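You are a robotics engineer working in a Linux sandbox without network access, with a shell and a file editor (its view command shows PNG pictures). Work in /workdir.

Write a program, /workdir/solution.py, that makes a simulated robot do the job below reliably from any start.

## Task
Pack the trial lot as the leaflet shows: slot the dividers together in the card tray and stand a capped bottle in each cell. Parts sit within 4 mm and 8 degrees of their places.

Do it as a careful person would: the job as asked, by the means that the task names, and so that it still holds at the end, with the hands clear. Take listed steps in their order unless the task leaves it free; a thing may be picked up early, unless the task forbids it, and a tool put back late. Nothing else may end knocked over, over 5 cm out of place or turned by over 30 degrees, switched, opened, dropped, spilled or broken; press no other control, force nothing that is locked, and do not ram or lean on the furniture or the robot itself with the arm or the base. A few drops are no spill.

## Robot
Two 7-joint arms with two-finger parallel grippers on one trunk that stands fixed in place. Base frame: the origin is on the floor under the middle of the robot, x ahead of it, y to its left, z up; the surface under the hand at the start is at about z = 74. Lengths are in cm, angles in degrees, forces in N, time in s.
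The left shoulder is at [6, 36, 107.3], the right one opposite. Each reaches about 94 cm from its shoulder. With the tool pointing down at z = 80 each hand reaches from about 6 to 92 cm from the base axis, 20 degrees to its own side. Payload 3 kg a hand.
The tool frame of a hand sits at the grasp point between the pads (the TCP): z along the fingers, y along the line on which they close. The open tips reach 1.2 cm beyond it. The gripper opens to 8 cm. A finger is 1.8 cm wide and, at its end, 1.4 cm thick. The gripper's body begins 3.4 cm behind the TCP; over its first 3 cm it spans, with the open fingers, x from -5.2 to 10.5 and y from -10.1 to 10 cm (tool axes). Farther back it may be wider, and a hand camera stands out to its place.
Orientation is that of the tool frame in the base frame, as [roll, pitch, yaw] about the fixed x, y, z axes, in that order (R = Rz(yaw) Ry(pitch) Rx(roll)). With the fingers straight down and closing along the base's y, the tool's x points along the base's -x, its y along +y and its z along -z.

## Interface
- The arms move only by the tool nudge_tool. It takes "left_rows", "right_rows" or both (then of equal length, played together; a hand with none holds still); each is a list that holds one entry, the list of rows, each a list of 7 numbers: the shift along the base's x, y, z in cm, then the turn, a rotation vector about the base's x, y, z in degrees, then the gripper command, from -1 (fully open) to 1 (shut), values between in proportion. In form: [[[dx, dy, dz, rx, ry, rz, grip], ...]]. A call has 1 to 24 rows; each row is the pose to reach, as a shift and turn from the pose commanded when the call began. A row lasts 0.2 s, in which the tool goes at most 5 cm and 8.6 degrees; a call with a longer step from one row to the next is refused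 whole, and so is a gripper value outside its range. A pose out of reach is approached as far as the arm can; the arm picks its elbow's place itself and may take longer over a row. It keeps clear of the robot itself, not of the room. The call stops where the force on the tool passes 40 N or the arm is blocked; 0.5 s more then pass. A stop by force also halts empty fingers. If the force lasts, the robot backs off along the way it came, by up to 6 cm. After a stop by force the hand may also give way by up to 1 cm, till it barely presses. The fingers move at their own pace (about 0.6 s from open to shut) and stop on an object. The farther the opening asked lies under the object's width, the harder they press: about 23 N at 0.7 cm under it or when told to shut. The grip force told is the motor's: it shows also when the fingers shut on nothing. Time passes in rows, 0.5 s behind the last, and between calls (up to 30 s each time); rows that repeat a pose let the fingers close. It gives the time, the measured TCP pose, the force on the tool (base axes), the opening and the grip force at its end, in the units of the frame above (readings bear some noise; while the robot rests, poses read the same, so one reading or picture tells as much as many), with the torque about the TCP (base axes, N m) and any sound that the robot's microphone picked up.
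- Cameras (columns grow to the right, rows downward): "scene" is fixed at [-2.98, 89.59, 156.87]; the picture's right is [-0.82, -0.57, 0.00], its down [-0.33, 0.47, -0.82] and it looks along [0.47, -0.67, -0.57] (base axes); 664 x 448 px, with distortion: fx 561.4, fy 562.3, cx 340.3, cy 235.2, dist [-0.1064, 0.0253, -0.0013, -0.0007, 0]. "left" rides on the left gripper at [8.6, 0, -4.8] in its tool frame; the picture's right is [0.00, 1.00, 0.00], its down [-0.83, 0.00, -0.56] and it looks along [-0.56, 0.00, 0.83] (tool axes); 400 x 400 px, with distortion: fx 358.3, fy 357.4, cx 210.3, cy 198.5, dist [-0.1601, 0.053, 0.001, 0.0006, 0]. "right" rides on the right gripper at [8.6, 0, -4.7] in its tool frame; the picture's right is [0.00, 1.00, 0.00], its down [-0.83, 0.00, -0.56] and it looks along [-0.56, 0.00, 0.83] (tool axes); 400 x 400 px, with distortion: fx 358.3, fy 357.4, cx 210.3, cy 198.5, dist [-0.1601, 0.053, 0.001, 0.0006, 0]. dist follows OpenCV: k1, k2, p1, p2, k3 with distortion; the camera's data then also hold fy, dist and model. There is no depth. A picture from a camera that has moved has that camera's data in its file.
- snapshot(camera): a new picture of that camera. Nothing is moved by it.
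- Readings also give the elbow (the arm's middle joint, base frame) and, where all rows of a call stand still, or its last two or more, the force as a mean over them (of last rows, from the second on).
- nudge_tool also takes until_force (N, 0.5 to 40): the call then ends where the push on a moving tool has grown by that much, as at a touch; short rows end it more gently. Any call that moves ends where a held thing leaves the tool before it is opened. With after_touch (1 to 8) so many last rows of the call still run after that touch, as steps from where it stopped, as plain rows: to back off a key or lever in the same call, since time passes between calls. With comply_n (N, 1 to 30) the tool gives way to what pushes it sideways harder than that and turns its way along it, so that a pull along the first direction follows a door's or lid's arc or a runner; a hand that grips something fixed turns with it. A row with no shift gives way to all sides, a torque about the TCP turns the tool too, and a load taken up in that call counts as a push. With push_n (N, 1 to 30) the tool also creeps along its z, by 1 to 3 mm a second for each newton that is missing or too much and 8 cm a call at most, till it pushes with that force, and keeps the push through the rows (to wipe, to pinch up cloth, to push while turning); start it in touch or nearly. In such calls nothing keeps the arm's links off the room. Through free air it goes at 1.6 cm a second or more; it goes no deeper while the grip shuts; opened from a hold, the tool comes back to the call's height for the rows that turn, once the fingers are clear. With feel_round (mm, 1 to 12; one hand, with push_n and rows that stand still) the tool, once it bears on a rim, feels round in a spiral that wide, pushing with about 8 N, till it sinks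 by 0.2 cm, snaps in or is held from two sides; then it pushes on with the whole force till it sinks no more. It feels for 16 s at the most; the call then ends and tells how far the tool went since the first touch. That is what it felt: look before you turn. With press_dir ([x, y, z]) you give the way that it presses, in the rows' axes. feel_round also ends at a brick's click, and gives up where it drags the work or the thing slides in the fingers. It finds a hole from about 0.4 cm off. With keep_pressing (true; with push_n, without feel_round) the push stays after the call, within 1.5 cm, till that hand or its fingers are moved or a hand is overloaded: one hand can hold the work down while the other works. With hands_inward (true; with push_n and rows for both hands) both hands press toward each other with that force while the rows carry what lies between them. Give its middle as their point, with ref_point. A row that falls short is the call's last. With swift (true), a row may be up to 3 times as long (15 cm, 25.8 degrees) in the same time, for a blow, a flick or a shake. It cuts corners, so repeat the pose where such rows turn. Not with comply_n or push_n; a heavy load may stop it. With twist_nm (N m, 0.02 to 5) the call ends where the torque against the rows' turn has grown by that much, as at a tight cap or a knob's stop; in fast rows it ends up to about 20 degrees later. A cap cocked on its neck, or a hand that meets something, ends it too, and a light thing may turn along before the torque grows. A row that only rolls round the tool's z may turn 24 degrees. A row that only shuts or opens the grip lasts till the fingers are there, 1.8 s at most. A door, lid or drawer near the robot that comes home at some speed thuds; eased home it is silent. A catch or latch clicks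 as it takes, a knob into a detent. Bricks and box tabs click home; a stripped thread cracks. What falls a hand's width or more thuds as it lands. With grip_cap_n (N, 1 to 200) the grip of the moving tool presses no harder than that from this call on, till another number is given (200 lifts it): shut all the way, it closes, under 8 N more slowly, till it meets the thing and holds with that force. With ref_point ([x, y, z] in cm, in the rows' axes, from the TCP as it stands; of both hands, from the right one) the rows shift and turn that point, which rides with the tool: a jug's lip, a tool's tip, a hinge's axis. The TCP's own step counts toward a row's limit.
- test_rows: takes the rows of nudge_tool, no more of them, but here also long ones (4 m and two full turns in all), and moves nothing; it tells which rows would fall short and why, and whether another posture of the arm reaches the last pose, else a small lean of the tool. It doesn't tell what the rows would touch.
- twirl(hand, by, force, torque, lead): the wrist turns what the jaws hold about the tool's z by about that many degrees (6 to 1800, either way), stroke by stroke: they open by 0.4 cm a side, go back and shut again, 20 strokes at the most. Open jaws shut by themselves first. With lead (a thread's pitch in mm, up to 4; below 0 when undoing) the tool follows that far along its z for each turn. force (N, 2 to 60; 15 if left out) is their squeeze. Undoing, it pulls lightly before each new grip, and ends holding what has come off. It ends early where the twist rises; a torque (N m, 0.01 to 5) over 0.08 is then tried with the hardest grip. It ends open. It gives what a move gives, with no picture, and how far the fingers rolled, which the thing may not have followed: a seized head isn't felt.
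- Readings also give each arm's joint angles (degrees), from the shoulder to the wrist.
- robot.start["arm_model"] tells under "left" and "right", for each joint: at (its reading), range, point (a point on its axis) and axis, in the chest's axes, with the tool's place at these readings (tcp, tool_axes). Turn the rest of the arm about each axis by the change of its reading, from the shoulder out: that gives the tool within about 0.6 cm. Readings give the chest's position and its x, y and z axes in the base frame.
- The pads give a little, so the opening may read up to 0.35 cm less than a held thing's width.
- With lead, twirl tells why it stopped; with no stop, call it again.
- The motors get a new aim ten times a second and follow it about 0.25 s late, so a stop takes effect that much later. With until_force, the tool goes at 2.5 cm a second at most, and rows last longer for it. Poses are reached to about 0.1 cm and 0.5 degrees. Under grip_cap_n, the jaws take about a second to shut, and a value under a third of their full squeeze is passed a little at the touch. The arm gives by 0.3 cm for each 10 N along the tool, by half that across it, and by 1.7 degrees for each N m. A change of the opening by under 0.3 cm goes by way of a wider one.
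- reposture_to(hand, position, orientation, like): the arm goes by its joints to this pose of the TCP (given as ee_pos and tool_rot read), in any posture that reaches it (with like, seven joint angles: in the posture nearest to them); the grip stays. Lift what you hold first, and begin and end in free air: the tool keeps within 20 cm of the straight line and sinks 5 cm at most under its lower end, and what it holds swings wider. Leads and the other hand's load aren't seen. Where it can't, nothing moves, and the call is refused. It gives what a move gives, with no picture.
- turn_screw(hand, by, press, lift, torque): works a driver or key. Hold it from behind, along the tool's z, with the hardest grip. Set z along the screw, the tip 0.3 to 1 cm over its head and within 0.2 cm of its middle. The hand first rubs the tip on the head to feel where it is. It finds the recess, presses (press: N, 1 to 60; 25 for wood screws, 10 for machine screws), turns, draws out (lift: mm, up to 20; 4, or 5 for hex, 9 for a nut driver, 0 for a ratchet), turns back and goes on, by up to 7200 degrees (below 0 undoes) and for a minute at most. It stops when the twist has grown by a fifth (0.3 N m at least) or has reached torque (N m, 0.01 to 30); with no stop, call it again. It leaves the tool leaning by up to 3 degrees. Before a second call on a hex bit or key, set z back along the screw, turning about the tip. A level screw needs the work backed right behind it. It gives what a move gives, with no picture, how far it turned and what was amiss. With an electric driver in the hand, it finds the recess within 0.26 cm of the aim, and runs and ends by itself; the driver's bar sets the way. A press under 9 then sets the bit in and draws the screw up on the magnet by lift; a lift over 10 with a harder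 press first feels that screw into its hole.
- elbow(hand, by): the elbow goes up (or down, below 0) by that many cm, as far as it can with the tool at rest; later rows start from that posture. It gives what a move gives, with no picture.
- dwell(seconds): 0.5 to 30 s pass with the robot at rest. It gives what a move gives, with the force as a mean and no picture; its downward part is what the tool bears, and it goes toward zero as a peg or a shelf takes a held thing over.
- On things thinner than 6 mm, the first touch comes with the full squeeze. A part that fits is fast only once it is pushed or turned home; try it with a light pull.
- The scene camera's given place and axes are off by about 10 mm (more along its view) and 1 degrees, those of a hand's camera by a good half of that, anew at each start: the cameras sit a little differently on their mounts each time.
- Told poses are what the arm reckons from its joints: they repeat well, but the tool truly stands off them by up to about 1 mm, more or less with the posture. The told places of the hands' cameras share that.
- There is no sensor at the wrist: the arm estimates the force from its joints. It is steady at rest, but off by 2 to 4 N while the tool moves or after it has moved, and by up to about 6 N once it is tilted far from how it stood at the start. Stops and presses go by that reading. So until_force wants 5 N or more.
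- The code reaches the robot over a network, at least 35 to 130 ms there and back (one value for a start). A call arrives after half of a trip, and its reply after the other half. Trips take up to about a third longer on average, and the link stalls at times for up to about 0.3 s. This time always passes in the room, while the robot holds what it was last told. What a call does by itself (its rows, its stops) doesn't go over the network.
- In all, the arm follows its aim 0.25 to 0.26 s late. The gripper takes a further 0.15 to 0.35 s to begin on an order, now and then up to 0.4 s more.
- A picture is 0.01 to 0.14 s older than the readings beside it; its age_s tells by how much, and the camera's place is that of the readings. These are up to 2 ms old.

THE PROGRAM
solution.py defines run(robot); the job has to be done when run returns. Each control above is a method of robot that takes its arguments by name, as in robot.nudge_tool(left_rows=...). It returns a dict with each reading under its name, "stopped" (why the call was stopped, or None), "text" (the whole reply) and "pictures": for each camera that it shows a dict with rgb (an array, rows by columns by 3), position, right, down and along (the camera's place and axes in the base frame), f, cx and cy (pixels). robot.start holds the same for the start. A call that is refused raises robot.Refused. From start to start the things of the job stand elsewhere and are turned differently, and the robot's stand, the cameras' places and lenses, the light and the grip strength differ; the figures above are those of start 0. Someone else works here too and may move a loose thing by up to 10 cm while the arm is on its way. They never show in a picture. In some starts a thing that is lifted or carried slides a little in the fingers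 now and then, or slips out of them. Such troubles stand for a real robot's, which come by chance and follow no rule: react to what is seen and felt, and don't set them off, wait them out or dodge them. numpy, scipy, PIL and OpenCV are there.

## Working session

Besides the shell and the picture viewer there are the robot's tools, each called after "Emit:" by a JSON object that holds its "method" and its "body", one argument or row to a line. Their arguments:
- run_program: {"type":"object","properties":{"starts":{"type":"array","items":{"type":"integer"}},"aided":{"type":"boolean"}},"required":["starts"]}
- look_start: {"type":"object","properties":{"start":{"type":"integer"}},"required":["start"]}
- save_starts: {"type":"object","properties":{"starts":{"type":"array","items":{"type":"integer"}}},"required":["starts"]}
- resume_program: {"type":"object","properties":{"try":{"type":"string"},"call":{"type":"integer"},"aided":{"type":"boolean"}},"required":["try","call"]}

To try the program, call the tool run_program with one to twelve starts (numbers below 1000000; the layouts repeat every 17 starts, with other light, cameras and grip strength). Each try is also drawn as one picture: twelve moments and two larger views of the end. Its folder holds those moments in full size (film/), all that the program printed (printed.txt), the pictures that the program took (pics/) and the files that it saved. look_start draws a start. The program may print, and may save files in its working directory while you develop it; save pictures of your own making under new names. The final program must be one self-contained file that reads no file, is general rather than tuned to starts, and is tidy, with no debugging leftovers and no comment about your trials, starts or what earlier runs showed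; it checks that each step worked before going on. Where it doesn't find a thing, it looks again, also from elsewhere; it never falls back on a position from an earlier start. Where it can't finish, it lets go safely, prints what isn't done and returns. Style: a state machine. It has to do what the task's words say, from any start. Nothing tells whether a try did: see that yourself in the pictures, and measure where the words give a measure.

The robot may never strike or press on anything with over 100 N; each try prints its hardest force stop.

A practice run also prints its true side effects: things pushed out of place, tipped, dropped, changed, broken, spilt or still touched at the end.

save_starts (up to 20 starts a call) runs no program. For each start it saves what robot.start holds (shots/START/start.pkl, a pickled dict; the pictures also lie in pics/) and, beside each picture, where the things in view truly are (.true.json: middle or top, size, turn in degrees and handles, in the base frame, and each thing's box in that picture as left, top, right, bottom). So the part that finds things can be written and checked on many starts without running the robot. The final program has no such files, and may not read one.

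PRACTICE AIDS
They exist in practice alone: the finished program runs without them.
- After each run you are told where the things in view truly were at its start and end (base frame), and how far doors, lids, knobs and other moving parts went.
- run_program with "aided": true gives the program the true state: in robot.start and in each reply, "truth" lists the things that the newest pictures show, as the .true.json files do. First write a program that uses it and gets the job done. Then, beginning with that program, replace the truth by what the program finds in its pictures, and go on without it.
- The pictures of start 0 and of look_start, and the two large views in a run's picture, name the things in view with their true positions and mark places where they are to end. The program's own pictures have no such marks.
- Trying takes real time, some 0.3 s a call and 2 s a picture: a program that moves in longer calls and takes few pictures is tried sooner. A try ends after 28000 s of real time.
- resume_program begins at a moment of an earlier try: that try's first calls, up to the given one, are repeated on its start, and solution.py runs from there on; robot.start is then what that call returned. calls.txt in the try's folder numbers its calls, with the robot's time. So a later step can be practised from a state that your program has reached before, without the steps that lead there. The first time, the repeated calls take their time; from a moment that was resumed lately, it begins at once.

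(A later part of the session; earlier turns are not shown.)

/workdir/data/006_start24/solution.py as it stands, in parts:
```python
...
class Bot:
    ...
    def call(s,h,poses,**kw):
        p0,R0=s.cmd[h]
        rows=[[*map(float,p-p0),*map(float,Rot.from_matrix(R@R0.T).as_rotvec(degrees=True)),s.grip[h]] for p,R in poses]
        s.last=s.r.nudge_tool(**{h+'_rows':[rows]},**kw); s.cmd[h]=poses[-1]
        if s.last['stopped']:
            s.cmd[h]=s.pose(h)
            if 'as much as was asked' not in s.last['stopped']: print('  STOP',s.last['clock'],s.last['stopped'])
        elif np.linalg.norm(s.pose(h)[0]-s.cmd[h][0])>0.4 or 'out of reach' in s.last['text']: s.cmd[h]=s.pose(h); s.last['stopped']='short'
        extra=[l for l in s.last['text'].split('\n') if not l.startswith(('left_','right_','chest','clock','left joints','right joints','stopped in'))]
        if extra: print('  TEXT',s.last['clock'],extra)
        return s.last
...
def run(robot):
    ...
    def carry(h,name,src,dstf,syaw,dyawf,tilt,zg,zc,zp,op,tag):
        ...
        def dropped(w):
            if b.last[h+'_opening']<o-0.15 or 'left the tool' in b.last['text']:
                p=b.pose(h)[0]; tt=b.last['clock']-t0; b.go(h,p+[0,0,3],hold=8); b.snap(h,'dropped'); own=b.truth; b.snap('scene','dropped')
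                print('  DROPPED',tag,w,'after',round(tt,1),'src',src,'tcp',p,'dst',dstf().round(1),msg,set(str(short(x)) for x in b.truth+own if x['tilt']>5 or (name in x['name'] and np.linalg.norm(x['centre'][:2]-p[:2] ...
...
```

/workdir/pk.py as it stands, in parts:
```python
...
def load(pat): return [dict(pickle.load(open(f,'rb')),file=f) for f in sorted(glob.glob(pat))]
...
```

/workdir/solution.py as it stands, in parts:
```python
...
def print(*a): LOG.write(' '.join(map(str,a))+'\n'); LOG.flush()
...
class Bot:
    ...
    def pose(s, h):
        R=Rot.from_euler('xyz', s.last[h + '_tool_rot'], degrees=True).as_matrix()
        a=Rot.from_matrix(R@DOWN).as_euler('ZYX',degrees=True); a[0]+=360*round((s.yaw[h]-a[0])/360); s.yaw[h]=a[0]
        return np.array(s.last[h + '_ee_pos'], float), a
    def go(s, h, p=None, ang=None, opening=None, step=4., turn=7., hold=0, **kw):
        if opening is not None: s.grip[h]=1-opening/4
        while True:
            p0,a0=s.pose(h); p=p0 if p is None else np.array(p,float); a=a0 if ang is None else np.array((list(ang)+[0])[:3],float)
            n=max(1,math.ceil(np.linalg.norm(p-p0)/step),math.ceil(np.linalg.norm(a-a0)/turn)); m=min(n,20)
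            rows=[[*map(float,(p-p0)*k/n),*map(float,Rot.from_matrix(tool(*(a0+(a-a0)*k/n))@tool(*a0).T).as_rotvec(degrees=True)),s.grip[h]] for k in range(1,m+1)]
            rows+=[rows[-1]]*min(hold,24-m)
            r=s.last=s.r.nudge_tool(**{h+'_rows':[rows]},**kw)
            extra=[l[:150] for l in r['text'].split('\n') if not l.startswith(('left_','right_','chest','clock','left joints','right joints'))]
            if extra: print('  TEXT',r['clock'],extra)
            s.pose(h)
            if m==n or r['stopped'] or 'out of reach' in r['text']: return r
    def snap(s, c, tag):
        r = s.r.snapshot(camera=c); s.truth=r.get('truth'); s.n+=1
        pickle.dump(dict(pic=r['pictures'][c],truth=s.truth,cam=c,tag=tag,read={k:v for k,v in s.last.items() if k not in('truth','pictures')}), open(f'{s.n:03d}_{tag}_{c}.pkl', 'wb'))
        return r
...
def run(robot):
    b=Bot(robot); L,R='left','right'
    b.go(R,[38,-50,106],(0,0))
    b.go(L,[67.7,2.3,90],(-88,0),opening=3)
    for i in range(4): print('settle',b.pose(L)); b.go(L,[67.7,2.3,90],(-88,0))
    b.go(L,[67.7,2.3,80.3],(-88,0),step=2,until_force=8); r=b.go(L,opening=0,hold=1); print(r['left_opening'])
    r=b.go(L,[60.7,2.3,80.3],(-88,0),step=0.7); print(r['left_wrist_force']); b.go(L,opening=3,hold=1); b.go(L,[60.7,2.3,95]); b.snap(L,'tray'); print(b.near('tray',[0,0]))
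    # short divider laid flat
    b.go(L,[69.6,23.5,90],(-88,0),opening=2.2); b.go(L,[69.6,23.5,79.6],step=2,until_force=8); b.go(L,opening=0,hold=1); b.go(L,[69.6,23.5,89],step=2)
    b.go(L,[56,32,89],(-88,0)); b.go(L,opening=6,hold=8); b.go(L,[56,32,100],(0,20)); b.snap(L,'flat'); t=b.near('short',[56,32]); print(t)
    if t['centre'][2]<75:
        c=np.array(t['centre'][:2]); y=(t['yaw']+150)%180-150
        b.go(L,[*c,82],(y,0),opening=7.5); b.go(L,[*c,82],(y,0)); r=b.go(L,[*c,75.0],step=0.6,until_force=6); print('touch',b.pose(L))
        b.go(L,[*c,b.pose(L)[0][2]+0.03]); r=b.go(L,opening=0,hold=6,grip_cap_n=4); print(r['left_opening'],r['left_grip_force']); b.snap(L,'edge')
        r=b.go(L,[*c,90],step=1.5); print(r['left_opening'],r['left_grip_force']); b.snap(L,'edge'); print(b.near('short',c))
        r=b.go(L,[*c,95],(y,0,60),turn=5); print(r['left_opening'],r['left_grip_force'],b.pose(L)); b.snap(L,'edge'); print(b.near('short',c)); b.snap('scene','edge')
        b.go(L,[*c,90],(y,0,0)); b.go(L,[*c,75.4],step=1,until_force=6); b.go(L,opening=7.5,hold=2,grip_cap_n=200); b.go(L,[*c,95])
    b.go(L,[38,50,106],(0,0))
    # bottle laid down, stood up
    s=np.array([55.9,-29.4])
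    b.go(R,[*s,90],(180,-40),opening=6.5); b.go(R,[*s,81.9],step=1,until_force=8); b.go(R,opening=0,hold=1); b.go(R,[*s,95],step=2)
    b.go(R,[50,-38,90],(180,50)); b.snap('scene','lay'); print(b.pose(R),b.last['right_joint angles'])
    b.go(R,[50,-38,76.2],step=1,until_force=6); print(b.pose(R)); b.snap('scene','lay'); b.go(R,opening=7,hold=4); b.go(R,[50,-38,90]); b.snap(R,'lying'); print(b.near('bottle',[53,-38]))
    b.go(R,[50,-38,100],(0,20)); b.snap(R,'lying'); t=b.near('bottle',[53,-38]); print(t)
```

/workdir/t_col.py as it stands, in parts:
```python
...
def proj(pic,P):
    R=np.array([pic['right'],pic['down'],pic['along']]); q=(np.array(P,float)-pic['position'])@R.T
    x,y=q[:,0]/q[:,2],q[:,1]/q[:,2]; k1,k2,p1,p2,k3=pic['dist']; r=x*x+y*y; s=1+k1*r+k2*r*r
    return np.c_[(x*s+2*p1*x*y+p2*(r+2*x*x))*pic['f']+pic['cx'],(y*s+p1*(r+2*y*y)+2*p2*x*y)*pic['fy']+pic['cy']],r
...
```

```bash
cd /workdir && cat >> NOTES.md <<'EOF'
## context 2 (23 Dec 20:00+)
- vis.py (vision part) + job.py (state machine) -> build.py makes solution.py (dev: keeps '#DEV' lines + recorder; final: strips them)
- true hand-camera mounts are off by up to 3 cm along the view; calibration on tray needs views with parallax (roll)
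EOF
cat > vis.py <<'EOF'
"""Packs the trial lot: two long and three short dividers go into the card tray, then a capped bottle into each cell.

Things are found with the hand cameras by fitting their known shapes to edges in the pictures. Lengths are in cm and
angles in degrees. An aim of a hand is (x, y, z, yaw, tilt): the line on which its fingers close always stays level.
"""
import functools
import itertools
import math

import cv2
import numpy as np
from scipy.optimize import linear_sum_assignment
from scipy.spatial import Delaunay, KDTree
from scipy.spatial.transform import Rotation

TABLE = 74.0            # height of the table top
RIM = 80.55             # height of the tray's rim, and of the dividers in their stand
CARRY = 93.5            # height of the TCP at which a held thing clears the tray and the bottles
ALOFT = 104.0           # height of the TCP at which the hand clears the leaflet too
CARD, BLUE = 0, 1       # the two channels in which edges are sought
UP = np.array([0.0, 0.0, 1.0])


# ---------------------------------------------------------------- geometry

class Pose:
    """Place and axes of a rigid thing. Calling it takes points from its own frame to the outer one."""

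    def __init__(self, place, axes=np.eye(3)):
        self.place, self.axes = np.array(place, float), axes

    def __call__(self, points):
        return np.asarray(points, float) @ self.axes.T + self.place

    def __mul__(self, other):
        return Pose(self(other.place), self.axes @ other.axes)

    def inverse(self):
        return Pose(-self.place @ self.axes, self.axes.T)

    def moved(self, twist):
        return self * Pose(twist[:3], cv2.Rodrigues(twist[3:])[0])

    @property
    def yaw(self):
        return bearing(self.axes[:, 1]) - 90

    @property
    def lean(self):
        return math.degrees(math.acos(np.clip(self.axes[2, 2], -1, 1)))


def posed(place, yaw=0.0, lean=0.0):
    """The pose whose z axis leans by so much towards the direction yaw."""
    c, s, cl, sl = (f(math.radians(angle)) for angle in (yaw, lean) for f in (math.cos, math.sin))
    return Pose(place, np.array([[c * cl, -s, c * sl], [s * cl, c, s * sl], [-sl, 0, cl]]))


def tool_pose(aim):
    return posed(aim[:3], aim[3], aim[4] + 180)


def heading(yaw):
    return np.array([math.cos(math.radians(yaw)), math.sin(math.radians(yaw)), 0.0])


def bearing(vector):
    return math.degrees(math.atan2(vector[1], vector[0]))


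def lean_towards(axis, yaw):
    return math.degrees(math.atan2(axis @ heading(yaw), axis[2]))


def wrapped(angle):
    return (angle + 180) % 360 - 180


def apart(a, b):
    """Distance as seen from above."""
    return math.hypot(a[0] - b[0], a[1] - b[1])


def box(low, high):
    return np.array(list(itertools.product(*zip(low, high))), float)


def lathe(profile):
    """Rings of points round the z axis, one for each (radius, height)."""
    return np.array([radius * heading(angle) + height * UP for radius, height in profile for angle in range(0, 360, 10)])


def strip(start, end, width=0.3, ends=True):
    """Edge samples (point, direction, outward normal) round a level strip: the upper face of a card on edge."""
    start, end = np.array([*start, 0.0]), np.array([*end, 0.0])
    length = np.linalg.norm(end - start)
    along = (end - start) / length
    side = np.cross(UP, along)
    line = np.linspace(start + 0.3 * along, end - 0.3 * along, round(length / 0.4))
    samples = [[point + s * side * width / 2, along, s * side] for s in (1, -1) for point in line]
    if ends:
        samples += [[point + s * side, side, k * along] for point, k in ((start, -1), (end, 1)) for s in (-0.03, 0, 0.03)]
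    return np.array(samples)


def placed(samples, pose):
    return np.concatenate([pose(samples[:, :1]), samples[:, 1:] @ pose.axes.T], axis=1)


# ---------------------------------------------------------------- the shapes of the parts
# The tray and the dividers have their origin in the middle of their top, with x along their length;
# a bottle has it in its middle, with z towards the cap.

TRAY_EDGES = np.vstack([strip((-10.8, s * 7.9), (10.8, s * 7.9), 0.3, False) for s in (1, -1)]
                       + [strip((s * 10.7, a), (s * 10.7, b), 0.7, False) for s in (1, -1)
                          for a, b in ((-7.7, -3.1), (-2.1, 2.1), (3.1, 7.7))])
TRAY_SOLID = box((-11.1, -8.1, -6.4), (11.1, 8.1, 0))
DIVIDER_EDGES = {"long": np.vstack([strip((a, 0), (b, 0)) for a, b in ((-10.7, -5.75), (-4.75, -0.5), (0.5, 4.75), (5.75, 10.7))]),
                 "short": strip((-7.65, 0), (7.65, 0))}
STAND = [(kind, Pose((0, 3.6 * k, 0))) for k, kind in enumerate(["short"] * 3 + ["long"] * 2, -2)]
STAND_EDGES = np.vstack([placed(DIVIDER_EDGES[kind], pose) for kind, pose in STAND])
STAND_SOLID = box((-6, -9, -6.6), (6, 9, -4))
BODY = lathe([(1.92, -4.4), (2.31, -3.9), (2.31, 1.43), (1.53, 2.5)])
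CAP = lathe([(2.05, 3.13), (2.05, 4.4)])
CAP_EDGES = np.array([[2.05 * out, np.cross(UP, out), out] for out in lathe([(1.0, 0.0)])])
BODY_CORE = lathe([(1.6, height) for height in (-3.6, -2.0, -0.4, 1.0)])[::4]
CAP_CORE = lathe([(1.3, 3.6), (0.6, 4.2)])[::4]
LEAFLET_WIDTH, LEAFLET_HEIGHT, LEAFLET_SLOPE = 42.0, 26.5, 0.364


# ---------------------------------------------------------------- pictures

class Camera:
    """What is learnt about a hand camera: the error of its mount and the colour in which it sees the table."""

    def __init__(self):
        self.mount = np.zeros(6)
        self.white = np.full(3, 145.0)

    def balance(self, views):
        grid = level_grid((62, 0), 45, 1.5, TABLE)[15:-15]
        colours = np.vstack([sample(view.rgb, view.project(grid))[view.shows(grid)] for view in views])
        self.white = np.median(colours[colours[:, 2] >= np.percentile(colours[:, 2], 45)], axis=0)


class View:
    """One picture of a hand camera."""

    def __init__(self, picture, camera, tool, opening):
        self.rgb, self.camera = np.ascontiguousarray(picture["rgb"], np.uint8), camera
        axes = np.array([picture["right"], picture["down"], picture["along"]], float).T
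        self.told = Pose(picture["position"], Rotation.from_matrix(axes).as_matrix())
        self.focal = np.array([picture["f"], picture.get("fy", picture["f"])], float)
        self.centre = np.array([picture["cx"], picture["cy"]], float)
        self.dist = np.array(picture.get("dist", [0] * 5), float)
        self.fingers = [tool(box((-1.1, s * (opening / 2 - 0.4), -3.0), (1.1, s * (opening / 2 + 2.6), 1.4))) for s in (1, -1)]

    @property
    def eye(self):
        return self.told.moved(self.camera.mount)

    @functools.cached_property
    def colours(self):
        """The picture, scaled so that the table top is (1, 1, 1)."""
        return cv2.GaussianBlur(self.rgb.astype(np.float32), (0, 0), 0.7) / self.camera.white.astype(np.float32)

    @functools.cached_property
    def channels(self):
        return np.dstack([self.colours[..., 0] - 0.6 * self.colours[..., 2], self.colours[..., 2]])

    def project(self, points):
        local = self.eye.inverse()(points)
        depth = np.maximum(local[..., 2], np.hypot(local[..., 0], local[..., 1]) / 4 + 1e-6)
        x, y = local[..., 0] / depth, local[..., 1] / depth
        k1, k2, p1, p2, k3 = self.dist
        r = np.minimum(x * x + y * y, 1.2)
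        scale = 1 + r * (k1 + r * (k2 + r * k3))
        bent = [x * scale + 2 * p1 * x * y + p2 * (r + 2 * x * x), y * scale + p1 * (r + 2 * y * y) + 2 * p2 * x * y]
        return np.stack(bent, axis=-1) * self.focal + self.centre

    def rays(self, pixels):
        flat = ((np.asarray(pixels, float) - self.centre) / self.focal).reshape(-1, 1, 2)
        rays = np.insert(cv2.undistortPoints(flat, np.eye(3), self.dist)[:, 0], 2, 1.0, axis=1) @ self.eye.axes.T
        return rays / np.linalg.norm(rays, axis=1, keepdims=True)

    def at_height(self, pixels, height):
        """Where the rays of these pixels pass that height, 80 cm away at the most."""
        rays, eye = self.rays(pixels), self.eye.place
        return eye + rays * np.minimum((height - eye[2]) / np.minimum(rays[:, 2:], -0.01), 80)

    def free(self, solids=()):
        """Mask of the pixels that neither the fingers nor the given convex solids cover."""
        mask = np.zeros(self.rgb.shape[:2], np.uint8)
        mask[3:-3, 3:-3] = 1
        for solid in [*self.fingers, *solids]:
            cv2.fillConvexPoly(mask, cv2.convexHull(self.project(solid).round().astype(np.int32)), 0)
        return mask

    def shows(self, points, solids=()):
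        return sample(self.free(solids), self.project(points)) > 0


def sample(image, pixels):
    """The image's values at an array of pixel positions; zero outside it."""
    flat = pixels.reshape(-1, 2).astype(np.float32)
    padded = np.pad(flat, ((0, 64 - len(flat) % 64), (0, 0))).reshape(-1, 64, 2)
    values = cv2.remap(image, padded, None, cv2.INTER_LINEAR).reshape(-1, *image.shape[2:])
    return values[:len(flat)].reshape(*pixels.shape[:-1], *image.shape[2:])


def level_grid(centre, span, step, height):
    ticks = np.arange(-round(span / step), round(span / step) + 1) * step
    x, y = np.meshgrid(centre[0] + ticks, centre[1] + ticks, indexing="ij")
    return np.dstack([x, y, np.full_like(x, height)])


def peaks(score, distance, count):
    """Indices of the highest values of a map that lie at least so many cells apart."""
    score, found = score.astype(np.float32), []
    for _ in range(count):
        i, j = np.unravel_index(np.argmax(score), score.shape)
        found.append((i, j))
        cv2.circle(score, (int(j), int(i)), round(distance), -1.0, -1)
    return found


# ---------------------------------------------------------------- fitting shapes to edges

def card_outline(samples, solids=()):
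    """Outline of a thing made of cards on edge, whose upper faces are brighter and browner than what is round them."""
    def outline(view, pose):
        points = pose(samples[:, 0])
        pixels = view.project(points)
        along, outward = (view.project(points + 0.05 * samples[:, k] @ pose.axes.T) - pixels for k in (1, 2))
        normals = along[:, ::-1] * (1, -1) / np.maximum(np.linalg.norm(along, axis=1, keepdims=True), 1e-9)
        normals *= np.sign(np.sum(normals * outward, axis=1, keepdims=True))
        seen = view.shows(points, solids)
        return points[seen], normals[seen], CARD
    return outline


def silhouette(view, solid):
    """Evenly spaced points round a convex solid's outline, and the outward normals in the picture."""
    pixels = view.project(solid)
    loop = cv2.convexHull(pixels.astype(np.float32), returnPoints=False)[:, 0]
    loop = np.r_[loop, loop[0]]
    sides = np.diff(pixels[loop], axis=0)
    marks = np.r_[0, np.cumsum(np.linalg.norm(sides, axis=1))]
    at = np.linspace(0, marks[-1], 60, endpoint=False)
    side = sides[np.minimum(np.searchsorted(marks, at, side="right"), len(sides)) - 1]
    points = np.stack([np.interp(at, marks, solid[loop, k]) for k in range(3)], axis=1)
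    return points, side[:, ::-1] * (1, -1) / np.maximum(np.linalg.norm(side, axis=1, keepdims=True), 1e-9)


def bottle_outline(solids=(), with_body=True):
    """Outline of a bottle: its white cap is bluer than what is round it, and its amber body is less blue."""
    def outline(view, pose):
        body, cap = pose(BODY), pose(CAP)
        cap_in_front = pose.inverse()(view.eye.place)[2] > 2.0
        parts = [(cap, 1, [] if cap_in_front else [body]), (body, -1, [cap] if cap_in_front else [])]
        points, normals = [], []
        for solid, sign, cover in parts[:1 + with_body]:
            rim, outward = silhouette(view, solid)
            seen = view.shows(rim, [*solids, *cover])
            points.append(rim[seen])
            normals.append(sign * outward[seen])
        return np.vstack(points), np.vstack(normals), BLUE
    return outline


def match_edges(view, points, normals, channel, reach):
    """Seeks the strongest near step from bright to dark along each normal.

    Gives its distance in pixels, a weight for it, and how fast the outline shifts there as the point moves."""
    offsets = np.arange(-reach - 1.5, reach + 1.6, 0.5)
    pixels = view.project(points)
    across = pixels[:, None] + offsets[:, None] * normals[:, None]
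    tangents = (normals[:, ::-1] * (1, -1))[:, None]
    values = np.mean([sample(view.channels, across + k * tangents)[..., channel] for k in (-1.5, 0, 1.5)], axis=0)
    step, offsets = values[:, :-4] - values[:, 4:], offsets[3:-3]
    middle, rows = step[:, 1:-1], np.arange(len(points))
    tops = (middle >= step[:, :-2]) & (middle > step[:, 2:]) & (middle > 0)
    best = np.argmax(tops * np.minimum(middle, 0.15) * np.exp(-(offsets / reach) ** 2), axis=1)
    before, top, after = (step[rows, best + k] for k in range(3))
    shift = offsets[best] + 0.25 * np.clip((before - after) / np.minimum(before - 2 * top + after, -1e-6), -1, 1)
    weight = tops[rows, best] * np.clip((top - 0.015) / 0.07, 0, 1)
    slope = [np.sum((view.project(points + 0.01 * axis) - pixels) * normals, axis=1) / 0.01 for axis in np.eye(3)]
    return shift, weight, np.stack(slope, axis=1)


def twist_rows(pose, points, slope):
    return np.c_[slope @ pose.axes, np.cross(points - pose.place, slope) @ pose.axes]


class Fit:
    """A fitted pose, with the share and the number of its edge samples that the pictures bear out."""

    def __init__(self, pose, share=0.0, count=0.0):
        self.pose, self.share, self.count = pose, share, count

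    def good(self, share, count):
        return self.share >= share and self.count >= count


def fit(views, outline, pose, sigma, reaches=(6, 4, 3, 2, 2), camera=None):
    """Shifts and turns a shape, by about sigma along and about its own axes, till its edges lie on those in the views.

    Given a camera, it fits the error of that camera's mount as well."""
    sigma = np.r_[sigma, [0.5 if camera else 0.0] * 6] * np.tile(np.repeat([1, math.pi / 180], 3), 2)
    total = np.r_[np.zeros(6), camera.mount if camera else np.zeros(6)] / np.maximum(sigma, 1e-9)
    result = Fit(pose)
    for reach in reaches:
        matches = []
        for view in views:
            points, normals, channel = outline(view, pose)
            if len(points):
                shift, weight, slope = match_edges(view, points, normals, channel, reach)
                rows = np.c_[twist_rows(pose, points, slope), -twist_rows(view.eye, points, slope)] * sigma
                matches.append((rows, shift, weight))
        if not matches:
            return Fit(pose)
        rows, shifts, weights = map(np.concatenate, zip(*matches))
        change = np.zeros(12)
        for scale in np.geomspace(reach, max(0.7, reach / 4), 5):
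            trust = weights / (1 + ((shifts - rows @ change) / scale) ** 2) ** 2
            change = np.linalg.solve(rows.T @ (rows * trust[:, None]) + np.eye(12), rows.T @ (trust * shifts) - total)
        total += change
        pose = pose.moved((change * sigma)[:6])
        if camera:
            camera.mount = (total * sigma)[6:]
        agreed = weights * (np.abs(shifts - rows @ change) < 1.4)
        result = Fit(pose, agreed.mean(), agreed.sum())
    return result


def search(view, samples, channel, centre, radius, height, yaws=(0,), count=1, step=0.15):
    """Tries a level outline at every place round a centre and at every yaw; gives the best (score, pose) pairs."""
    margin = round(np.linalg.norm(samples[:, 0], axis=1).max() / step) + 1
    grid = level_grid(centre, radius + margin * step, step, height)
    gx, gy = np.gradient(cv2.GaussianBlur(sample(view.channels, view.project(grid))[..., channel], (0, 0), 0.6))
    size, near = np.hypot(gx, gy) + 1e-6, np.ones((3, 3))
    strength = cv2.erode(np.uint8(view.shows(grid)), near) * np.clip(size / 0.04, 0, 1)
    facing = [cv2.dilate(strength * np.clip(-(gx * math.cos(a) + gy * math.sin(a)) / size, 0, 1) ** 6, near)
              for a in np.radians(np.arange(0, 360, 10))]
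    width = len(grid) - 2 * margin
    scores = np.zeros((len(yaws), width, width), np.float32)
    for score, yaw in zip(scores, yaws):
        for point, _, outward in placed(samples, posed((0, 0, 0), yaw)):
            i, j = round(point[0] / step) + margin, round(point[1] / step) + margin
            score += facing[round(bearing(outward) / 10) % 36][i:i + width, j:j + width]
    best = scores.max(axis=0) / len(samples)
    return [(best[i, j], posed(grid[i + margin, j + margin], yaws[np.argmax(scores[:, i, j])]))
            for i, j in peaks(best, 3.0 / step, count)]


# ---------------------------------------------------------------- finding things

def card_heaps(views, count):
    """The places on the table that the views agree are most covered with card."""
    grid = level_grid((60, 0), 70, 1.0, TABLE + 3.5)
    hits, looks = np.zeros(grid.shape[:2]), np.zeros(grid.shape[:2])
    for view in views:
        red, green, blue = np.moveaxis(sample(view.colours, view.project(grid)), -1, 0)
        seen = view.shows(grid)
        hits += seen & (red > 1.3 * blue) & (red < 1.5 * green) & (red > 0.2)
        looks += seen
    cover = cv2.GaussianBlur((hits / (looks + 0.3)) ** 2, (0, 0), 5)
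    return [grid[i, j] for i, j in peaks(cover, 17, count)]


def textured_points(views):
    """Points in space, triangulated from the features that two views share."""
    sift, features, points = cv2.SIFT_create(contrastThreshold=0.02), [], []
    for view in views:
        keys, codes = sift.detectAndCompute(cv2.cvtColor(view.rgb, cv2.COLOR_RGB2GRAY), view.free())
        if len(keys) > 5:
            features.append((view.eye.place, view.rays([key.pt for key in keys]), codes))
    for (a, rays_a, codes_a), (b, rays_b, codes_b) in itertools.combinations(features, 2):
        if 8 < np.linalg.norm(a - b) < 45:
            for best, second in cv2.BFMatcher().knnMatch(codes_a, codes_b, k=2):
                if best.distance < 0.8 * second.distance:
                    ray_a, ray_b = rays_a[best.queryIdx], rays_b[best.trainIdx]
                    s, t = np.linalg.lstsq(np.c_[ray_a, -ray_b], b - a, rcond=None)[0]
                    if min(s, t) > 10 and np.linalg.norm(a + s * ray_a - b - t * ray_b) < 1.5:
                        points.append((a + s * ray_a + b + t * ray_b) / 2)
    return np.reshape(points, (-1, 3))


def find_leaflet(views, margin):
    """Points that cover the leaflet's leaning board, a margin in front of it; none if it isn't seen."""
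    points = textured_points(views) - TABLE * UP
    points = points[(points[:, 2] > 2) & (points[:, 2] < LEAFLET_HEIGHT)]
    above_the_parts = points[:, 2] > 10
    best = (12, None, None)
    for yaw in range(-40, 41):
        depth = points @ (heading(yaw) - LEAFLET_SLOPE * UP)
        together = np.abs(depth[:, None] - depth) < 0.7
        for votes, inside in zip(together @ (0.2 + above_the_parts), together):
            if votes > best[0]:
                best = (votes, yaw, inside)
    _, yaw, inside = best
    if yaw is None:
        return np.zeros((0, 3))
    frame = posed(TABLE * UP, yaw)
    x, y, z = (points[inside] @ frame.axes).T
    foot = np.median(x - LEAFLET_SLOPE * z) - margin
    right, left = np.percentile(y[np.abs(y - np.median(y)) < LEAFLET_WIDTH * 0.7], (2, 98))
    return frame([(foot + LEAFLET_SLOPE * height, side, height) for height in np.arange(0, LEAFLET_HEIGHT + 1, 1.5)
                  for side in np.arange(min(right, left - LEAFLET_WIDTH), max(left, right + LEAFLET_WIDTH), 1.5)])


def amber(colours):
    red, green, blue = np.moveaxis(colours, -1, 0)
    return ((blue < 0.27) & (green < 0.68 * red + 0.025) | (green < 0.17)) & (red > 0.04)


def bottle_colours(views, pose, solids=()):
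    """The shares of a bottle's cap that look white and of its body that look amber; nan for a part out of sight."""
    white, brown = [], []
    for view in views:
        cap_in_front = pose.inverse()(view.eye.place)[2] > 2.0
        points = pose(CAP_CORE)[view.shows(pose(CAP_CORE), [*solids, *([] if cap_in_front else [pose(BODY)])])]
        red, _, blue = sample(view.colours, view.project(points)).T
        white += list((blue > 0.6) & (red < 1.15 * blue))
        points = pose(BODY_CORE)[view.shows(pose(BODY_CORE), [*solids, pose(CAP * (1.1, 1.1, 1.0))])]
        brown += list(amber(sample(view.colours, view.project(points))))
    return [np.mean(part) if len(part) >= 8 else math.nan for part in (white, brown)]


def fit_bottle(views, pose, sigma):
    """The pose of a bottle near the given one, or None where the views show no bottle there."""
    views = [view for view in views if view.shows(pose(CAP_CORE)).mean() > 0.3]
    result = fit(views, bottle_outline(), pose, sigma, (9, 6, 4, 3, 2, 2))
    white, brown = bottle_colours(views, result.pose)
    return result.pose if result.good(0.45, 25) and white > 0.7 and brown > 0.55 else None


def standing_bottles(views, taken):
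    """Poses of the upright bottles on the table that the views show, other than those near the poses taken."""
    found = []
    for view in views:
        corners = view.at_height(box((0, 0), np.subtract(view.rgb.shape[1::-1], (0, 30))), TABLE + 8.8)
        centre, radius = (corners.min(axis=0) + corners.max(axis=0)) / 2, min(40, np.ptp(corners, axis=0).max() / 2)
        for score, top in search(view, CAP_EDGES, BLUE, centre, radius, TABLE + 8.8, count=24, step=0.2):
            pose = Pose(top.place - 4.4 * UP)
            if score > 0.45 and all(apart(pose.place, other.place) > 3.5 for other in [*taken, *found]):
                if bottle_colours(views, pose)[1] > 0.4:
                    found += filter(None, [fit_bottle(views, pose, (0.5, 0.5, 0.1, 0.5, 0.5, 0))])
    return found


def fallen_bottles(views, solids, heights):
    """Poses of the bottles that lie, with their axis at one of the heights, where the solids leave amber unexplained."""
    found = []
    for view in views:
        cover = [*solids, *(pose(BODY * 1.15) for pose in found)]
        patches = cv2.morphologyEx(view.free(cover) & amber(view.colours), cv2.MORPH_OPEN, np.ones((7, 7)))
        _, _, stats, middles = cv2.connectedComponentsWithStats(patches)
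        for (*_, area), middle in sorted(zip(stats[1:], middles[1:]), key=lambda patch: -patch[0][-1])[:4]:
            guesses = []
            for height in heights:
                place = view.at_height([middle], height)[0]
                if 8 < area * (np.linalg.norm(place - view.eye.place) / view.focal[0]) ** 2 < 90:
                    guesses += [posed(place + 1.1 * heading(yaw), yaw, 90) for yaw in range(0, 360, 20)]
            scores = np.nan_to_num([np.prod(bottle_colours(views, guess)) for guess in guesses])
            for k in np.argsort(-scores)[:4]:
                if scores[k] > 0.35 and all(np.linalg.norm(guesses[k].place - pose.place) > 4 for pose in found):
                    give = 0.1 if guesses[k].place[2] < RIM else 0.5
                    found += filter(None, [fit_bottle(views, guesses[k], (give, 1, 1, 8, 10 * give, 0))])
    return found
EOF
cat > job.py <<'EOF'
from vis import *  #DEV


# ---------------------------------------------------------------- the hands

class Lost(Exception):
    """The held thing has left the fingers."""


class Blocked(Exception):
    """A move could not be made, or did not get to its end."""


class Hand:
    def __init__(self, robot, name):
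        self.robot, self.name, self.side = robot, name, 1 if name == "left" else -1
        self.shoulder = np.array([6.0, 36.0 * self.side, 107.3])
        self.rest = np.array([38.0, 50.0 * self.side, 106.0, 0.0, 0.0])
        self.reading, self.grip, self.least_opening = robot.start, -1.0, None
        self.camera = Camera()
        self.eye = self.pose.inverse() * View(robot.start["pictures"][name], self.camera, self.pose, 8.0).told

    @property
    def pose(self):
        axes = Rotation.from_euler("xyz", self.reading[self.name + "_tool_rot"], degrees=True).as_matrix()
        return Pose(self.reading[self.name + "_ee_pos"], axes)

    @property
    def aim(self):
        pose = self.pose
        return self.aim_at(pose.place, pose.yaw, lean_towards(-pose.axes[:, 2], pose.yaw))

    @property
    def opening(self):
        return self.reading[self.name + "_opening"]

    @property
    def holding(self):
        return self.least_opening is not None

    def facing(self, place):
        return bearing(np.subtract(place[:3], self.shoulder))

    def aim_at(self, place, yaw, tilt):
        """An aim, with its yaw counted round the way that the last joint can turn."""
        middle = self.facing(place) - 45 * self.side
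        return np.array([*place, middle + wrapped(yaw - middle), wrapped(tilt)])

    def spare_reach(self, aim):
        """How far the wrist stays inside its workspace at that aim; below zero the arm can't take it."""
        if abs(aim[3] - self.facing(aim) + 45 * self.side) > 152:
            return -1.0
        axis = tool_pose(aim).axes[:, 2]
        flange = aim[:3] - 21.0 * axis - self.shoulder
        along = flange @ axis
        wrist = math.hypot(along, np.linalg.norm(flange - along * axis) - 8.8)
        return min(71.0 - wrist, wrist - 23.5)

    def rows(self, aims):
        pose = self.pose
        turns = (Rotation.from_matrix(tool_pose(aim).axes @ pose.axes.T).as_rotvec(degrees=True) for aim in aims)
        return {self.name + "_rows": [[np.r_[aim[:3] - pose.place, turn, self.grip].tolist() for aim, turn in zip(aims, turns)]]}

    def can_follow(self, path):
        """Asks the robot whether the arm can pass through these aims."""
        aims = [aim for a, b in zip([self.aim, *path], path) if np.abs(a - b).max() > 0.3 for aim in between(a, b, 99, 70)]
        try:
            return not aims or "every row is in reach" in self.robot.test_rows(**self.rows(aims[:24]))["text"]
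        except self.robot.Refused:
            return False

    def nudge(self, aims, **options):
        self.reading = self.robot.nudge_tool(**self.rows(aims), **options)
        stop = self.reading["stopped"] or ""
        note_reading(self)  #DEV
        if self.holding and ("left the tool" in stop or self.opening < self.least_opening):
            self.least_opening = None
            raise Lost
        if "out of reach" in self.reading["text"] or stop and "as much as was asked" not in stop:
            raise Blocked
        return bool(stop)

    def move(self, *path, step=4.0, **options):
        """Goes along straight lines through the aims and comes to rest; True if a touch ends it before."""
        aims = [aim for a, b in zip([self.aim, *path], path) for aim in between(a, b, step, 7.0)]
        for k in range(0, len(aims), 22):
            part = aims[k:k + 22]
            if self.nudge(part + part[-1:] * 2, **options):
                return True
        return False

    def feel_to(self, aim, force=7.0, step=0.4):
        """Goes to the aim unless something is in the way, and gives how far short of it the hand stands.

        The force reading is noisy in motion, so a touch only counts when it comes again at the same place."""
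        short = math.inf
        for _ in range(5):
            touched = self.move(aim, step=step, until_force=force)
            before, short = short, np.linalg.norm(self.pose.place - aim[:3])
            if not touched or short < 0.3 or before - short < 0.3:
                break
        return short

    def open(self, opening):
        self.grip, self.least_opening = 1 - opening / 4, None
        self.nudge([self.aim] * 2)

    def shut(self, width):
        """Grips a thing of about that width; False if the fingers stop somewhere else."""
        self.grip = 1 - max(0.0, width - 1.0) / 4
        self.nudge([self.aim] * 3)
        if max(0.08, width - 0.4) < self.opening < width + 0.3:
            self.least_opening = max(0.06, width - 0.5)
        return self.holding

    def look(self):
        view = View(self.robot.snapshot(camera=self.name)["pictures"][self.name], self.camera, self.pose, self.opening)
        note_view(view)  #DEV
        return view


def between(start, goal, step, turn):
    """Aims on the line from start to goal, no farther apart than that step and that turn."""
    count = max(np.linalg.norm(goal[:3] - start[:3]) / step, np.linalg.norm(goal[3:] - start[3:]) / turn, 1)
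    return list(np.linspace(start, goal, math.ceil(count) + 1)[1:])


def raised(aim, height):
    return np.r_[aim[:2], max(aim[2], height), aim[3:]]


def shifted(aim, shift):
    return aim + np.r_[shift, 0, 0]


def backed(aim, distance):
    return shifted(aim, -distance * tool_pose(aim).axes[:, 2])


def box_distance(points, low, high):
    return np.linalg.norm(np.maximum(np.maximum(low - points, points - high), 0), axis=1).min(initial=99.0)


def clearance(aim, opening, obstacles):
    """The gap that fingertips, fingers and the gripper's body keep from the obstacle points and from the table."""
    tool, gap = tool_pose(aim), opening / 2
    points = tool.inverse()(obstacles)
    points[:, 1] = np.abs(points[:, 1])
    lows = np.array([(-0.9, gap, -1.2), (-1.3, gap, -3.4), (-5.2, 0, -24)])
    highs = np.array([(0.9, gap + 1.4, 1.2), (1.3, gap + 3.0, -1.2), (10.5, 10, -3.4)])
    lowest = aim[2] + np.minimum(lows * tool.axes[2], highs * tool.axes[2]).sum(axis=1).min()
    return min(lowest - TABLE, *(box_distance(points, low, high) for low, high in zip(lows, highs)))


# ---------------------------------------------------------------- the parts and their places

class Kind:
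    """A kind of part: its extent, points on its surface, and where and how wide it is gripped."""

    def __init__(self, name, low, high, skin, grip_height, width, opening):
        self.name, self.low, self.high, self.skin = name, np.array(low), np.array(high), skin
        self.grip, self.width, self.opening = grip_height * UP, width, opening


def divider_kind(name, half):
    skin = np.array([(x, 0, z) for x in np.linspace(-half, half, 22) for z in (0, -2.9, -5.8)])
    return Kind(name, (-half, -0.15, -5.8), (half, 0.15, 0), skin, -0.9, 0.3, 2.2)


DIVIDERS = {"long": divider_kind("long", 10.7), "short": divider_kind("short", 7.65)}
BOTTLE_SKIN = lathe([(2.3, -4.4), (2.3, -2.5), (2.3, -0.5), (2.3, 1.5), (2.05, 3.1), (2.05, 4.4), (0.8, 4.4)])[::3]
BOTTLE = Kind("bottle", (-2.3, -2.3, -4.4), (2.3, 2.3, 4.4), BOTTLE_SKIN, 3.7, 4.0, 6.2)
TRAY_SKIN = np.vstack([TRAY_EDGES[::2, 0] - depth * UP for depth in (0, 2.5, 5)])
STAND_SKIN = np.array([(x, y, -4.0) for x in np.linspace(-6, 6, 9) for y in np.linspace(-9, 9, 13)])
SLANTS = (0, 8, -8, 15, -12, 21, 27)                            # tilts of the tool against a part's upright axis
STANDING_UP_SLANTS = (-45, -38, -52, 65, 72)                    # those that suit a bottle both lying and standing
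ENTRY_SHIFTS = ((0, 0), (0, 0), (0.2, 0), (-0.2, 0), (0, 0.25), (0, -0.25))


class Part:
    """A loose part and where it is."""

    def __init__(self, kind, pose):
        self.kind, self.pose = kind, pose

    @property
    def upright(self):
        return self.pose.lean < 12

    def yaws(self, first):
        """The yaws at which the fingers meet it squarely."""
        if self.kind is not BOTTLE:
            return self.pose.yaw + np.array([0, 180])
        return first + np.arange(0, 360, 22.5) if self.upright else bearing(self.pose.axes[:, 2]) + np.array([0, 180])


class Seat:
    """The place of a part in the tray."""

    def __init__(self, kind, pose, yaws):
        self.kind, self.pose, self.yaws, self.filled = kind, pose, np.array(yaws), False


def leaflet_seats(tray):
    """The seats in the leaflet's order: long dividers, short ones, then bottles row by row, each from the far side."""
    far_x, far_y = np.where(tray.place[:2] @ tray.axes[:2, :2] > 0, 1, -1)
    return ([Seat(DIVIDERS["long"], Pose((0, 2.63 * far_y * k, -0.2)), (0, 180)) for k in (1, -1)]
            + [Seat(DIVIDERS["short"], posed((5.25 * far_x * k, 0, -0.2), 90), (0, 180)) for k in (1, 0, -1)]
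            + [Seat(BOTTLE, Pose((5.25 * far_x * k, 5.26 * far_y * row, -1.55)), (45, 135, 225, 315))
               for row in (1, 0, -1) for k in (1.5, 0.5, -0.5, -1.5)])


class Transfer:
    """A planned move of one part, to a seat or to another pose."""

    def __init__(self, hand, part, slant, pick, goal, place, seat):
        self.hand, self.part, self.slant, self.pick, self.seat = hand, part, slant, pick, seat
        self.goal, self.turn = goal, place[3] - goal.yaw
        self.held = None        # the part's pose in the tool frame
        self.tries = 0

    def place(self):
        """The aim that brings the held part to its goal."""
        yaw, axis = self.goal.yaw + self.turn, self.held.axes[:, 2]
        tilt = math.degrees(math.atan2(axis[0], -axis[2])) + lean_towards(self.goal.axes[:, 2], yaw)
        return self.hand.aim_at(self.goal.place - tool_pose((0, 0, 0, yaw, tilt))(self.held.place), yaw, tilt)


# ---------------------------------------------------------------- what is known of the table, and planning on it

class Bench:
    def __init__(self, robot):
        self.hands = [Hand(robot, name) for name in ("left", "right")]
        self.leaflet = np.zeros((0, 3))
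        self.tray = self.stand = None
        self.seats, self.parts = [], []
        self.footholds = []     # places where something stood, so that there is table between them

    def loose(self, kind):
        return [part for part in self.parts if part.kind is kind]

    def filled(self):
        return [Part(seat.kind, self.tray * seat.pose) for seat in self.seats if seat.filled]

    def over_tray(self, place, margin=0.0):
        return bool(np.all(np.abs(self.tray.inverse()(place)[:2]) < np.array([11.1, 8.1]) + margin))

    def obstacles(self, but=None):
        points = [self.leaflet] + [part.pose(part.kind.skin) for part in self.parts + self.filled() if part is not but]
        return np.vstack(points + [pose(skin) for pose, skin in ((self.tray, TRAY_SKIN), (self.stand, STAND_SKIN)) if pose])

    def route(self, hand, start, goal, opening, load=None):
        """A clear path from one aim to another that goes up, across and down; None if there is none."""
        obstacles = self.obstacles()

        def clear(aim):
            if load and box_distance((tool_pose(aim) * load.pose).inverse()(obstacles), load.kind.low, load.kind.high) < 0.3:
                return False
            return hand.spare_reach(aim) > -0.5 and clearance(aim, opening, obstacles) > 0.3

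        for inward, height in ((0, CARRY), (12, CARRY), (0, ALOFT), (12, ALOFT), (24, CARRY)):
            ends = [raised(start, height), raised(goal, height)]
            detour = [shifted(aim, -inward * heading(hand.facing(aim))) for aim in ends if inward]
            path = [ends[0], *detour, ends[1]]
            if all(clear(aim) for a, b in zip(path, path[1:]) for aim in between(a, b, 3, 12)):
                return path + [goal]
        return None

    def travel(self, hand, goal, load=None, step=4.0):
        path = self.route(hand, hand.aim, goal, hand.opening, load)
        if path is None:
            raise Blocked
        hand.move(*path, step=step)

    def park(self, hand):
        if apart(hand.aim, hand.rest) > 1 or abs(hand.aim[2] - hand.rest[2]) > 1:
            hand.move(*self.route(hand, hand.aim, hand.rest, hand.opening) or (raised(hand.aim, ALOFT), hand.rest))

    def make_room_for(self, hand):
        for other in self.hands:
            if other is not hand:
                self.park(other)

    def viewpoint(self, hand, target, distance, yaw):
        """An aim at that yaw from which the hand's camera looks at the target; None if there is none."""
        obstacles = self.obstacles()
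        for tilt in (22, 12, 0, -10, -20):
            eye = tool_pose((0, 0, 0, yaw, tilt)) * hand.eye.moved(hand.camera.mount)
            aim = hand.aim_at(target - eye((0, -0.1 * distance, distance)), yaw, tilt)
            if aim[2] > CARRY - 2 and hand.spare_reach(aim) > 0.5 and clearance(aim, 8.0, obstacles) > 2:
                return aim
        return None

    def look_from(self, hand, aims):
        """Views from those of the aims that the hand can get to."""
        self.make_room_for(hand)
        for aim in aims:
            path = None if aim is None else self.route(hand, hand.aim, aim, hand.opening)
            if path and hand.can_follow(path):
                hand.move(*path)
                yield hand.look()

    def look_at(self, hand, target, distance, count):
        """Up to so many views of a target, from different sides, beginning near the hand's present yaw."""
        yaw = hand.facing(target) + np.clip(wrapped(hand.aim[3] - hand.facing(target)), -60, 60)
        aims = (self.viewpoint(hand, target + side * heading(yaw + 90), far, yaw + turn) for far in (distance, distance + 10)
                for turn, side in ((0, 0), (-40, -3), (40, 3), (-80, 0), (80, 0)))
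        return list(itertools.islice(self.look_from(hand, aims), count))

    def nearest_hand(self, place):
        return min(self.hands, key=lambda hand: apart(hand.shoulder, place))

    def fit_tray(self, views, load=None):
        """Brings the tray's pose up to date; False if the views don't show it near there."""
        edges = np.vstack([TRAY_EDGES] + [placed(DIVIDER_EDGES[seat.kind.name], seat.pose) for seat in self.seats
                                          if seat.filled and seat.kind is not BOTTLE])
        solids = [part.pose(CAP * (1.15, 1.15, 1.0)) for part in self.parts + self.filled() if part.kind is BOTTLE]
        if load:
            solids.append(load.pose(BODY * 1.05 if load.kind is BOTTLE else box(load.kind.low - (0.3, 0.2, 1.5), load.kind.high + 0.2)))
        result = fit(views, card_outline(edges, solids), self.tray, (0.2, 0.2, 0, 0, 0, 0.7), (8, 5, 3, 2, 2))
        note('fit_tray', round(result.share, 2), round(result.count), (self.tray.inverse() * result.pose).place[:2].round(2), round((self.tray.inverse() * result.pose).yaw, 2), true_error('tray', result.pose))  #DEV
        if result.good(0.55, 30):
            self.tray = result.pose
        return result.good(0.55, 30)

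    def find_tray(self):
        """Finds the tray again after it has been moved."""
        views = self.look_at(self.nearest_hand(self.tray.place), self.tray.place, 38, 2)
        yaws, last = self.tray.yaw + np.arange(-88, 90, 2), self.tray
        for view in views:
            self.tray = search(view, TRAY_EDGES[::2], CARD, last.place, 13, RIM, yaws)[0][1]
            if self.fit_tray(views):
                return True
        self.tray = last
        return False

    def find_dividers(self, place):
        """Looks for the full stand of dividers near a place."""
        views = self.look_at(self.nearest_hand(place), np.r_[place[:2], RIM], 29, 2)
        for view in views:
            score, pose = search(view, STAND_EDGES[::3], CARD, place, 9, RIM, np.arange(0, 360, 2))[0]
            result = fit(views, card_outline(STAND_EDGES), pose, (1, 1, 0.05, 0, 0, 2))
            note('stand', round(score, 2), round(result.share, 2), result.pose.place.round(2), round(result.pose.yaw, 1))  #DEV
            if score > 0.55 and result.good(0.65, 200):
                self.stand = result.pose
                for name, slot in STAND:
                    pose = fit(views, card_outline(DIVIDER_EDGES[name]), self.stand * slot, (0.2, 0.2, 0, 0, 0, 1)).pose
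                    self.parts.append(Part(DIVIDERS[name], pose))
                    note('  divider', (self.stand.inverse() * pose).place.round(2), true_error(name, pose))  #DEV
                self.footholds.append(self.stand.place)
                return True
        return False

    def watch_bottles(self, views, on_tray=False):
        """Brings the loose bottles up to date with the views; gives those that the views show."""
        fixed = [self.tray(TRAY_SOLID * 1.03)] + ([self.stand(STAND_SOLID * (1.8, 1, 1) + (0, 0, 2))] if self.stand else [])
        packed = [part.pose for part in self.filled() if part.kind is BOTTLE]
        poses = [pose for pose in standing_bottles(views, packed) if not self.over_tray(pose.place)]
        explained = [pose(solid * 1.15) for pose in poses + packed for solid in (BODY, CAP)]
        poses += fallen_bottles(views, explained + fixed, [TABLE + 2.35])
        if on_tray:
            poses += [pose for pose in fallen_bottles(views, explained, [RIM + 2.2, RIM + 5.1]) if self.over_tray(pose.place, 2)]
        fresh = [Part(BOTTLE, pose) for pose in poses]
        for part in self.loose(BOTTLE):
            cover = fixed + [other.pose(CAP) for other in fresh]
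            replaced = any(np.linalg.norm(part.pose.place - pose.place) < 4 for pose in poses)
            if replaced or bottle_colours(views, part.pose, cover)[1] < 0.3:
                self.parts.remove(part)
        self.parts += fresh
        self.footholds += [pose.place for pose in poses]
        return fresh

    def holds(self, hand, part, yaws, slants, opening, obstacles):
        """For each slant, the (cost, aim) pairs at which the hand can be closed round the part."""
        grip, found = part.pose(part.kind.grip), {slant: [] for slant in slants}
        obstacles = obstacles[np.linalg.norm(obstacles - grip, axis=1) < 28]
        for yaw, slant in itertools.product(yaws, slants):
            aim = hand.aim_at(grip, yaw, slant + (0 if part.upright else lean_towards(part.pose.axes[:, 2], yaw)))
            spare = min(hand.spare_reach(aim), hand.spare_reach(raised(aim, CARRY)))
            gap = clearance(aim, opening, obstacles) if spare > 0 else 0
            if gap > 0.15:
                awkward = abs(aim[3] - hand.facing(aim) + 20 * hand.side) / 8 + max(0.0, abs(aim[4]) - 40)
                found[slant].append((awkward + 8 * max(0.0, 2 - spare) + 40 * max(0.0, 1 - gap), aim))
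        return found

    def pick_holds(self, hand, part, slants):
        return self.holds(hand, part, part.yaws(self.tray.yaw), slants, part.kind.opening, self.obstacles(but=part))

    def seat_holds(self, hand, seat, tray):
        """The holds at a seat with the tray at that pose, once all the seats before it are filled."""
        before = [(tray * other.pose)(other.kind.skin) for other in self.seats[:self.seats.index(seat)]]
        others = [part.pose(part.kind.skin) for part in self.loose(BOTTLE) if not self.over_tray(part.pose.place)]
        obstacles = np.vstack([self.leaflet, tray(TRAY_SKIN), *before, *(others if seat.kind is not BOTTLE else [])])
        goal = tray * seat.pose
        return self.holds(hand, Part(seat.kind, goal), goal.yaw + seat.yaws, SLANTS, seat.kind.width + 1.2, obstacles)

    def pairings(self, hand, part, picks, goal, places, seat=None):
        """(cost, transfer) for each way of joining a hold on the part to a hold of the same slant at its goal."""
        base = apart(hand.shoulder, part.pose.place) / 2 + apart(part.pose.place, goal.place) / 4
        return [(base + 2 * abs(slant) + a + b + abs(pick[3] - place[3]) / 12, Transfer(hand, part, slant, pick, goal, place, seat))
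                for slant in places for (a, pick), (b, place) in itertools.product(picks[slant], places[slant])]

    def ways_to_seat(self, seat):
        """Ways to fill a seat. Cheapest are those that leave a part in reach of each later seat."""
        parts = [part for part in self.loose(seat.kind) if part.upright]
        seats = [other for other in self.seats if other.kind is seat.kind and not other.filled]
        costs, ways = np.full((len(seats), len(parts)), 1000.0), []
        for hand in self.hands:
            picks = [self.pick_holds(hand, part, SLANTS) for part in parts]
            for i, other in enumerate(seats):
                places = self.seat_holds(hand, other, self.tray)
                for j, part in enumerate(parts):
                    pairs = self.pairings(hand, part, picks[j], self.tray * other.pose, places, other)
                    costs[i, j] = min([costs[i, j]] + [cost for cost, _ in pairs])
                    ways += [(j, *pair) for pair in pairs if other is seat]
        later = [np.delete(np.delete(costs, seats.index(seat), 0), j, 1) for j in range(len(parts))]
        later = [rest[linear_sum_assignment(rest)].sum() for rest in later]
        return [(cost + later[j], transfer) for j, cost, transfer in ways]

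    def free_spots(self, part):
        """Places on the table with room round them, the roomiest near the middle of the robot's reach first."""
        spots = level_grid(self.tray.place, 60, 5.0, TABLE).reshape(-1, 3)
        spots = spots[Delaunay(np.array(self.footholds)[:, :2], qhull_options="QJ").find_simplex(spots[:, :2]) >= 0]
        room = KDTree(self.obstacles(but=part)[:, :2]).query(spots[:, :2])[0]
        merit = np.minimum(room, 14) - np.hypot(spots[:, 0] - 52, spots[:, 1]) / 6
        return [spots[k] for k in np.argsort(-merit) if room[k] > 5.5 and not self.over_tray(spots[k])][:16]

    def ways_aside(self, part, seat):
        """Ways to stand a bottle where the hand that serves the seat can get it, or else to lay it down more handily."""
        slants = SLANTS if part.upright else STANDING_UP_SLANTS + (-75, -90, 90, 75, -20, 0)
        served = {hand: self.seat_holds(hand, seat, self.tray) for hand in self.hands}
        picks, obstacles, ways = {hand: self.pick_holds(hand, part, slants) for hand in self.hands}, self.obstacles(but=part), []
        for rank, spot in enumerate(self.free_spots(part)):
            goals = [(0, Part(BOTTLE, Pose(spot + 4.4 * UP)))]
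            if not part.upright and rank < 6:
                goals += [(400, Part(BOTTLE, posed(spot + 2.35 * UP, yaw, 90))) for yaw in (-90, -45, 0, 45, 90)]
            for cost, goal in goals:
                onward = {hand: self.holds(hand, goal, goal.yaws(0)[::2 if goal.upright else 1], SLANTS if goal.upright else STANDING_UP_SLANTS[:3], BOTTLE.opening, obstacles) for hand in self.hands}
                if not any(holds and (served[hand].get(slant) or not goal.upright) for hand in self.hands for slant, holds in onward[hand].items()):
                    continue
                for hand in self.hands:
                    usable = [slant for slant in slants if picks[hand][slant]]
                    places = self.holds(hand, goal, goal.yaws(0), usable, BOTTLE.opening, obstacles)
                    ways += [(cost + 3 * rank + more, transfer) for more, transfer in self.pairings(hand, part, picks[hand], goal.pose, places)]
        return ways

    def first_workable(self, ways):
        """The cheapest of the transfers whose whole path is clear and that the arm can follow."""
        refused = []
        for _, transfer in sorted(ways, key=lambda way: way[0]):
            hand, part, pick = transfer.hand, transfer.part, transfer.pick
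            transfer.held = in_hand(pick, part)
            place = transfer.place()
            mark = np.r_[pick, place, 100 * hand.side]
            if any(np.abs(mark - other).max() < 5 or np.abs(np.delete(mark - other, (3, 8))).max() < 1 and np.abs(mark - other).max() < 30 for other in refused):
                continue
            there = self.route(hand, hand.aim, backed(pick, 10), part.kind.opening)
            onward = there and self.route(hand, pick, raised(place, CARRY), part.kind.width, Part(part.kind, transfer.held))
            if onward:
                self.make_room_for(hand)
                if hand.can_follow([*there, pick, *onward, place]):
                    return transfer
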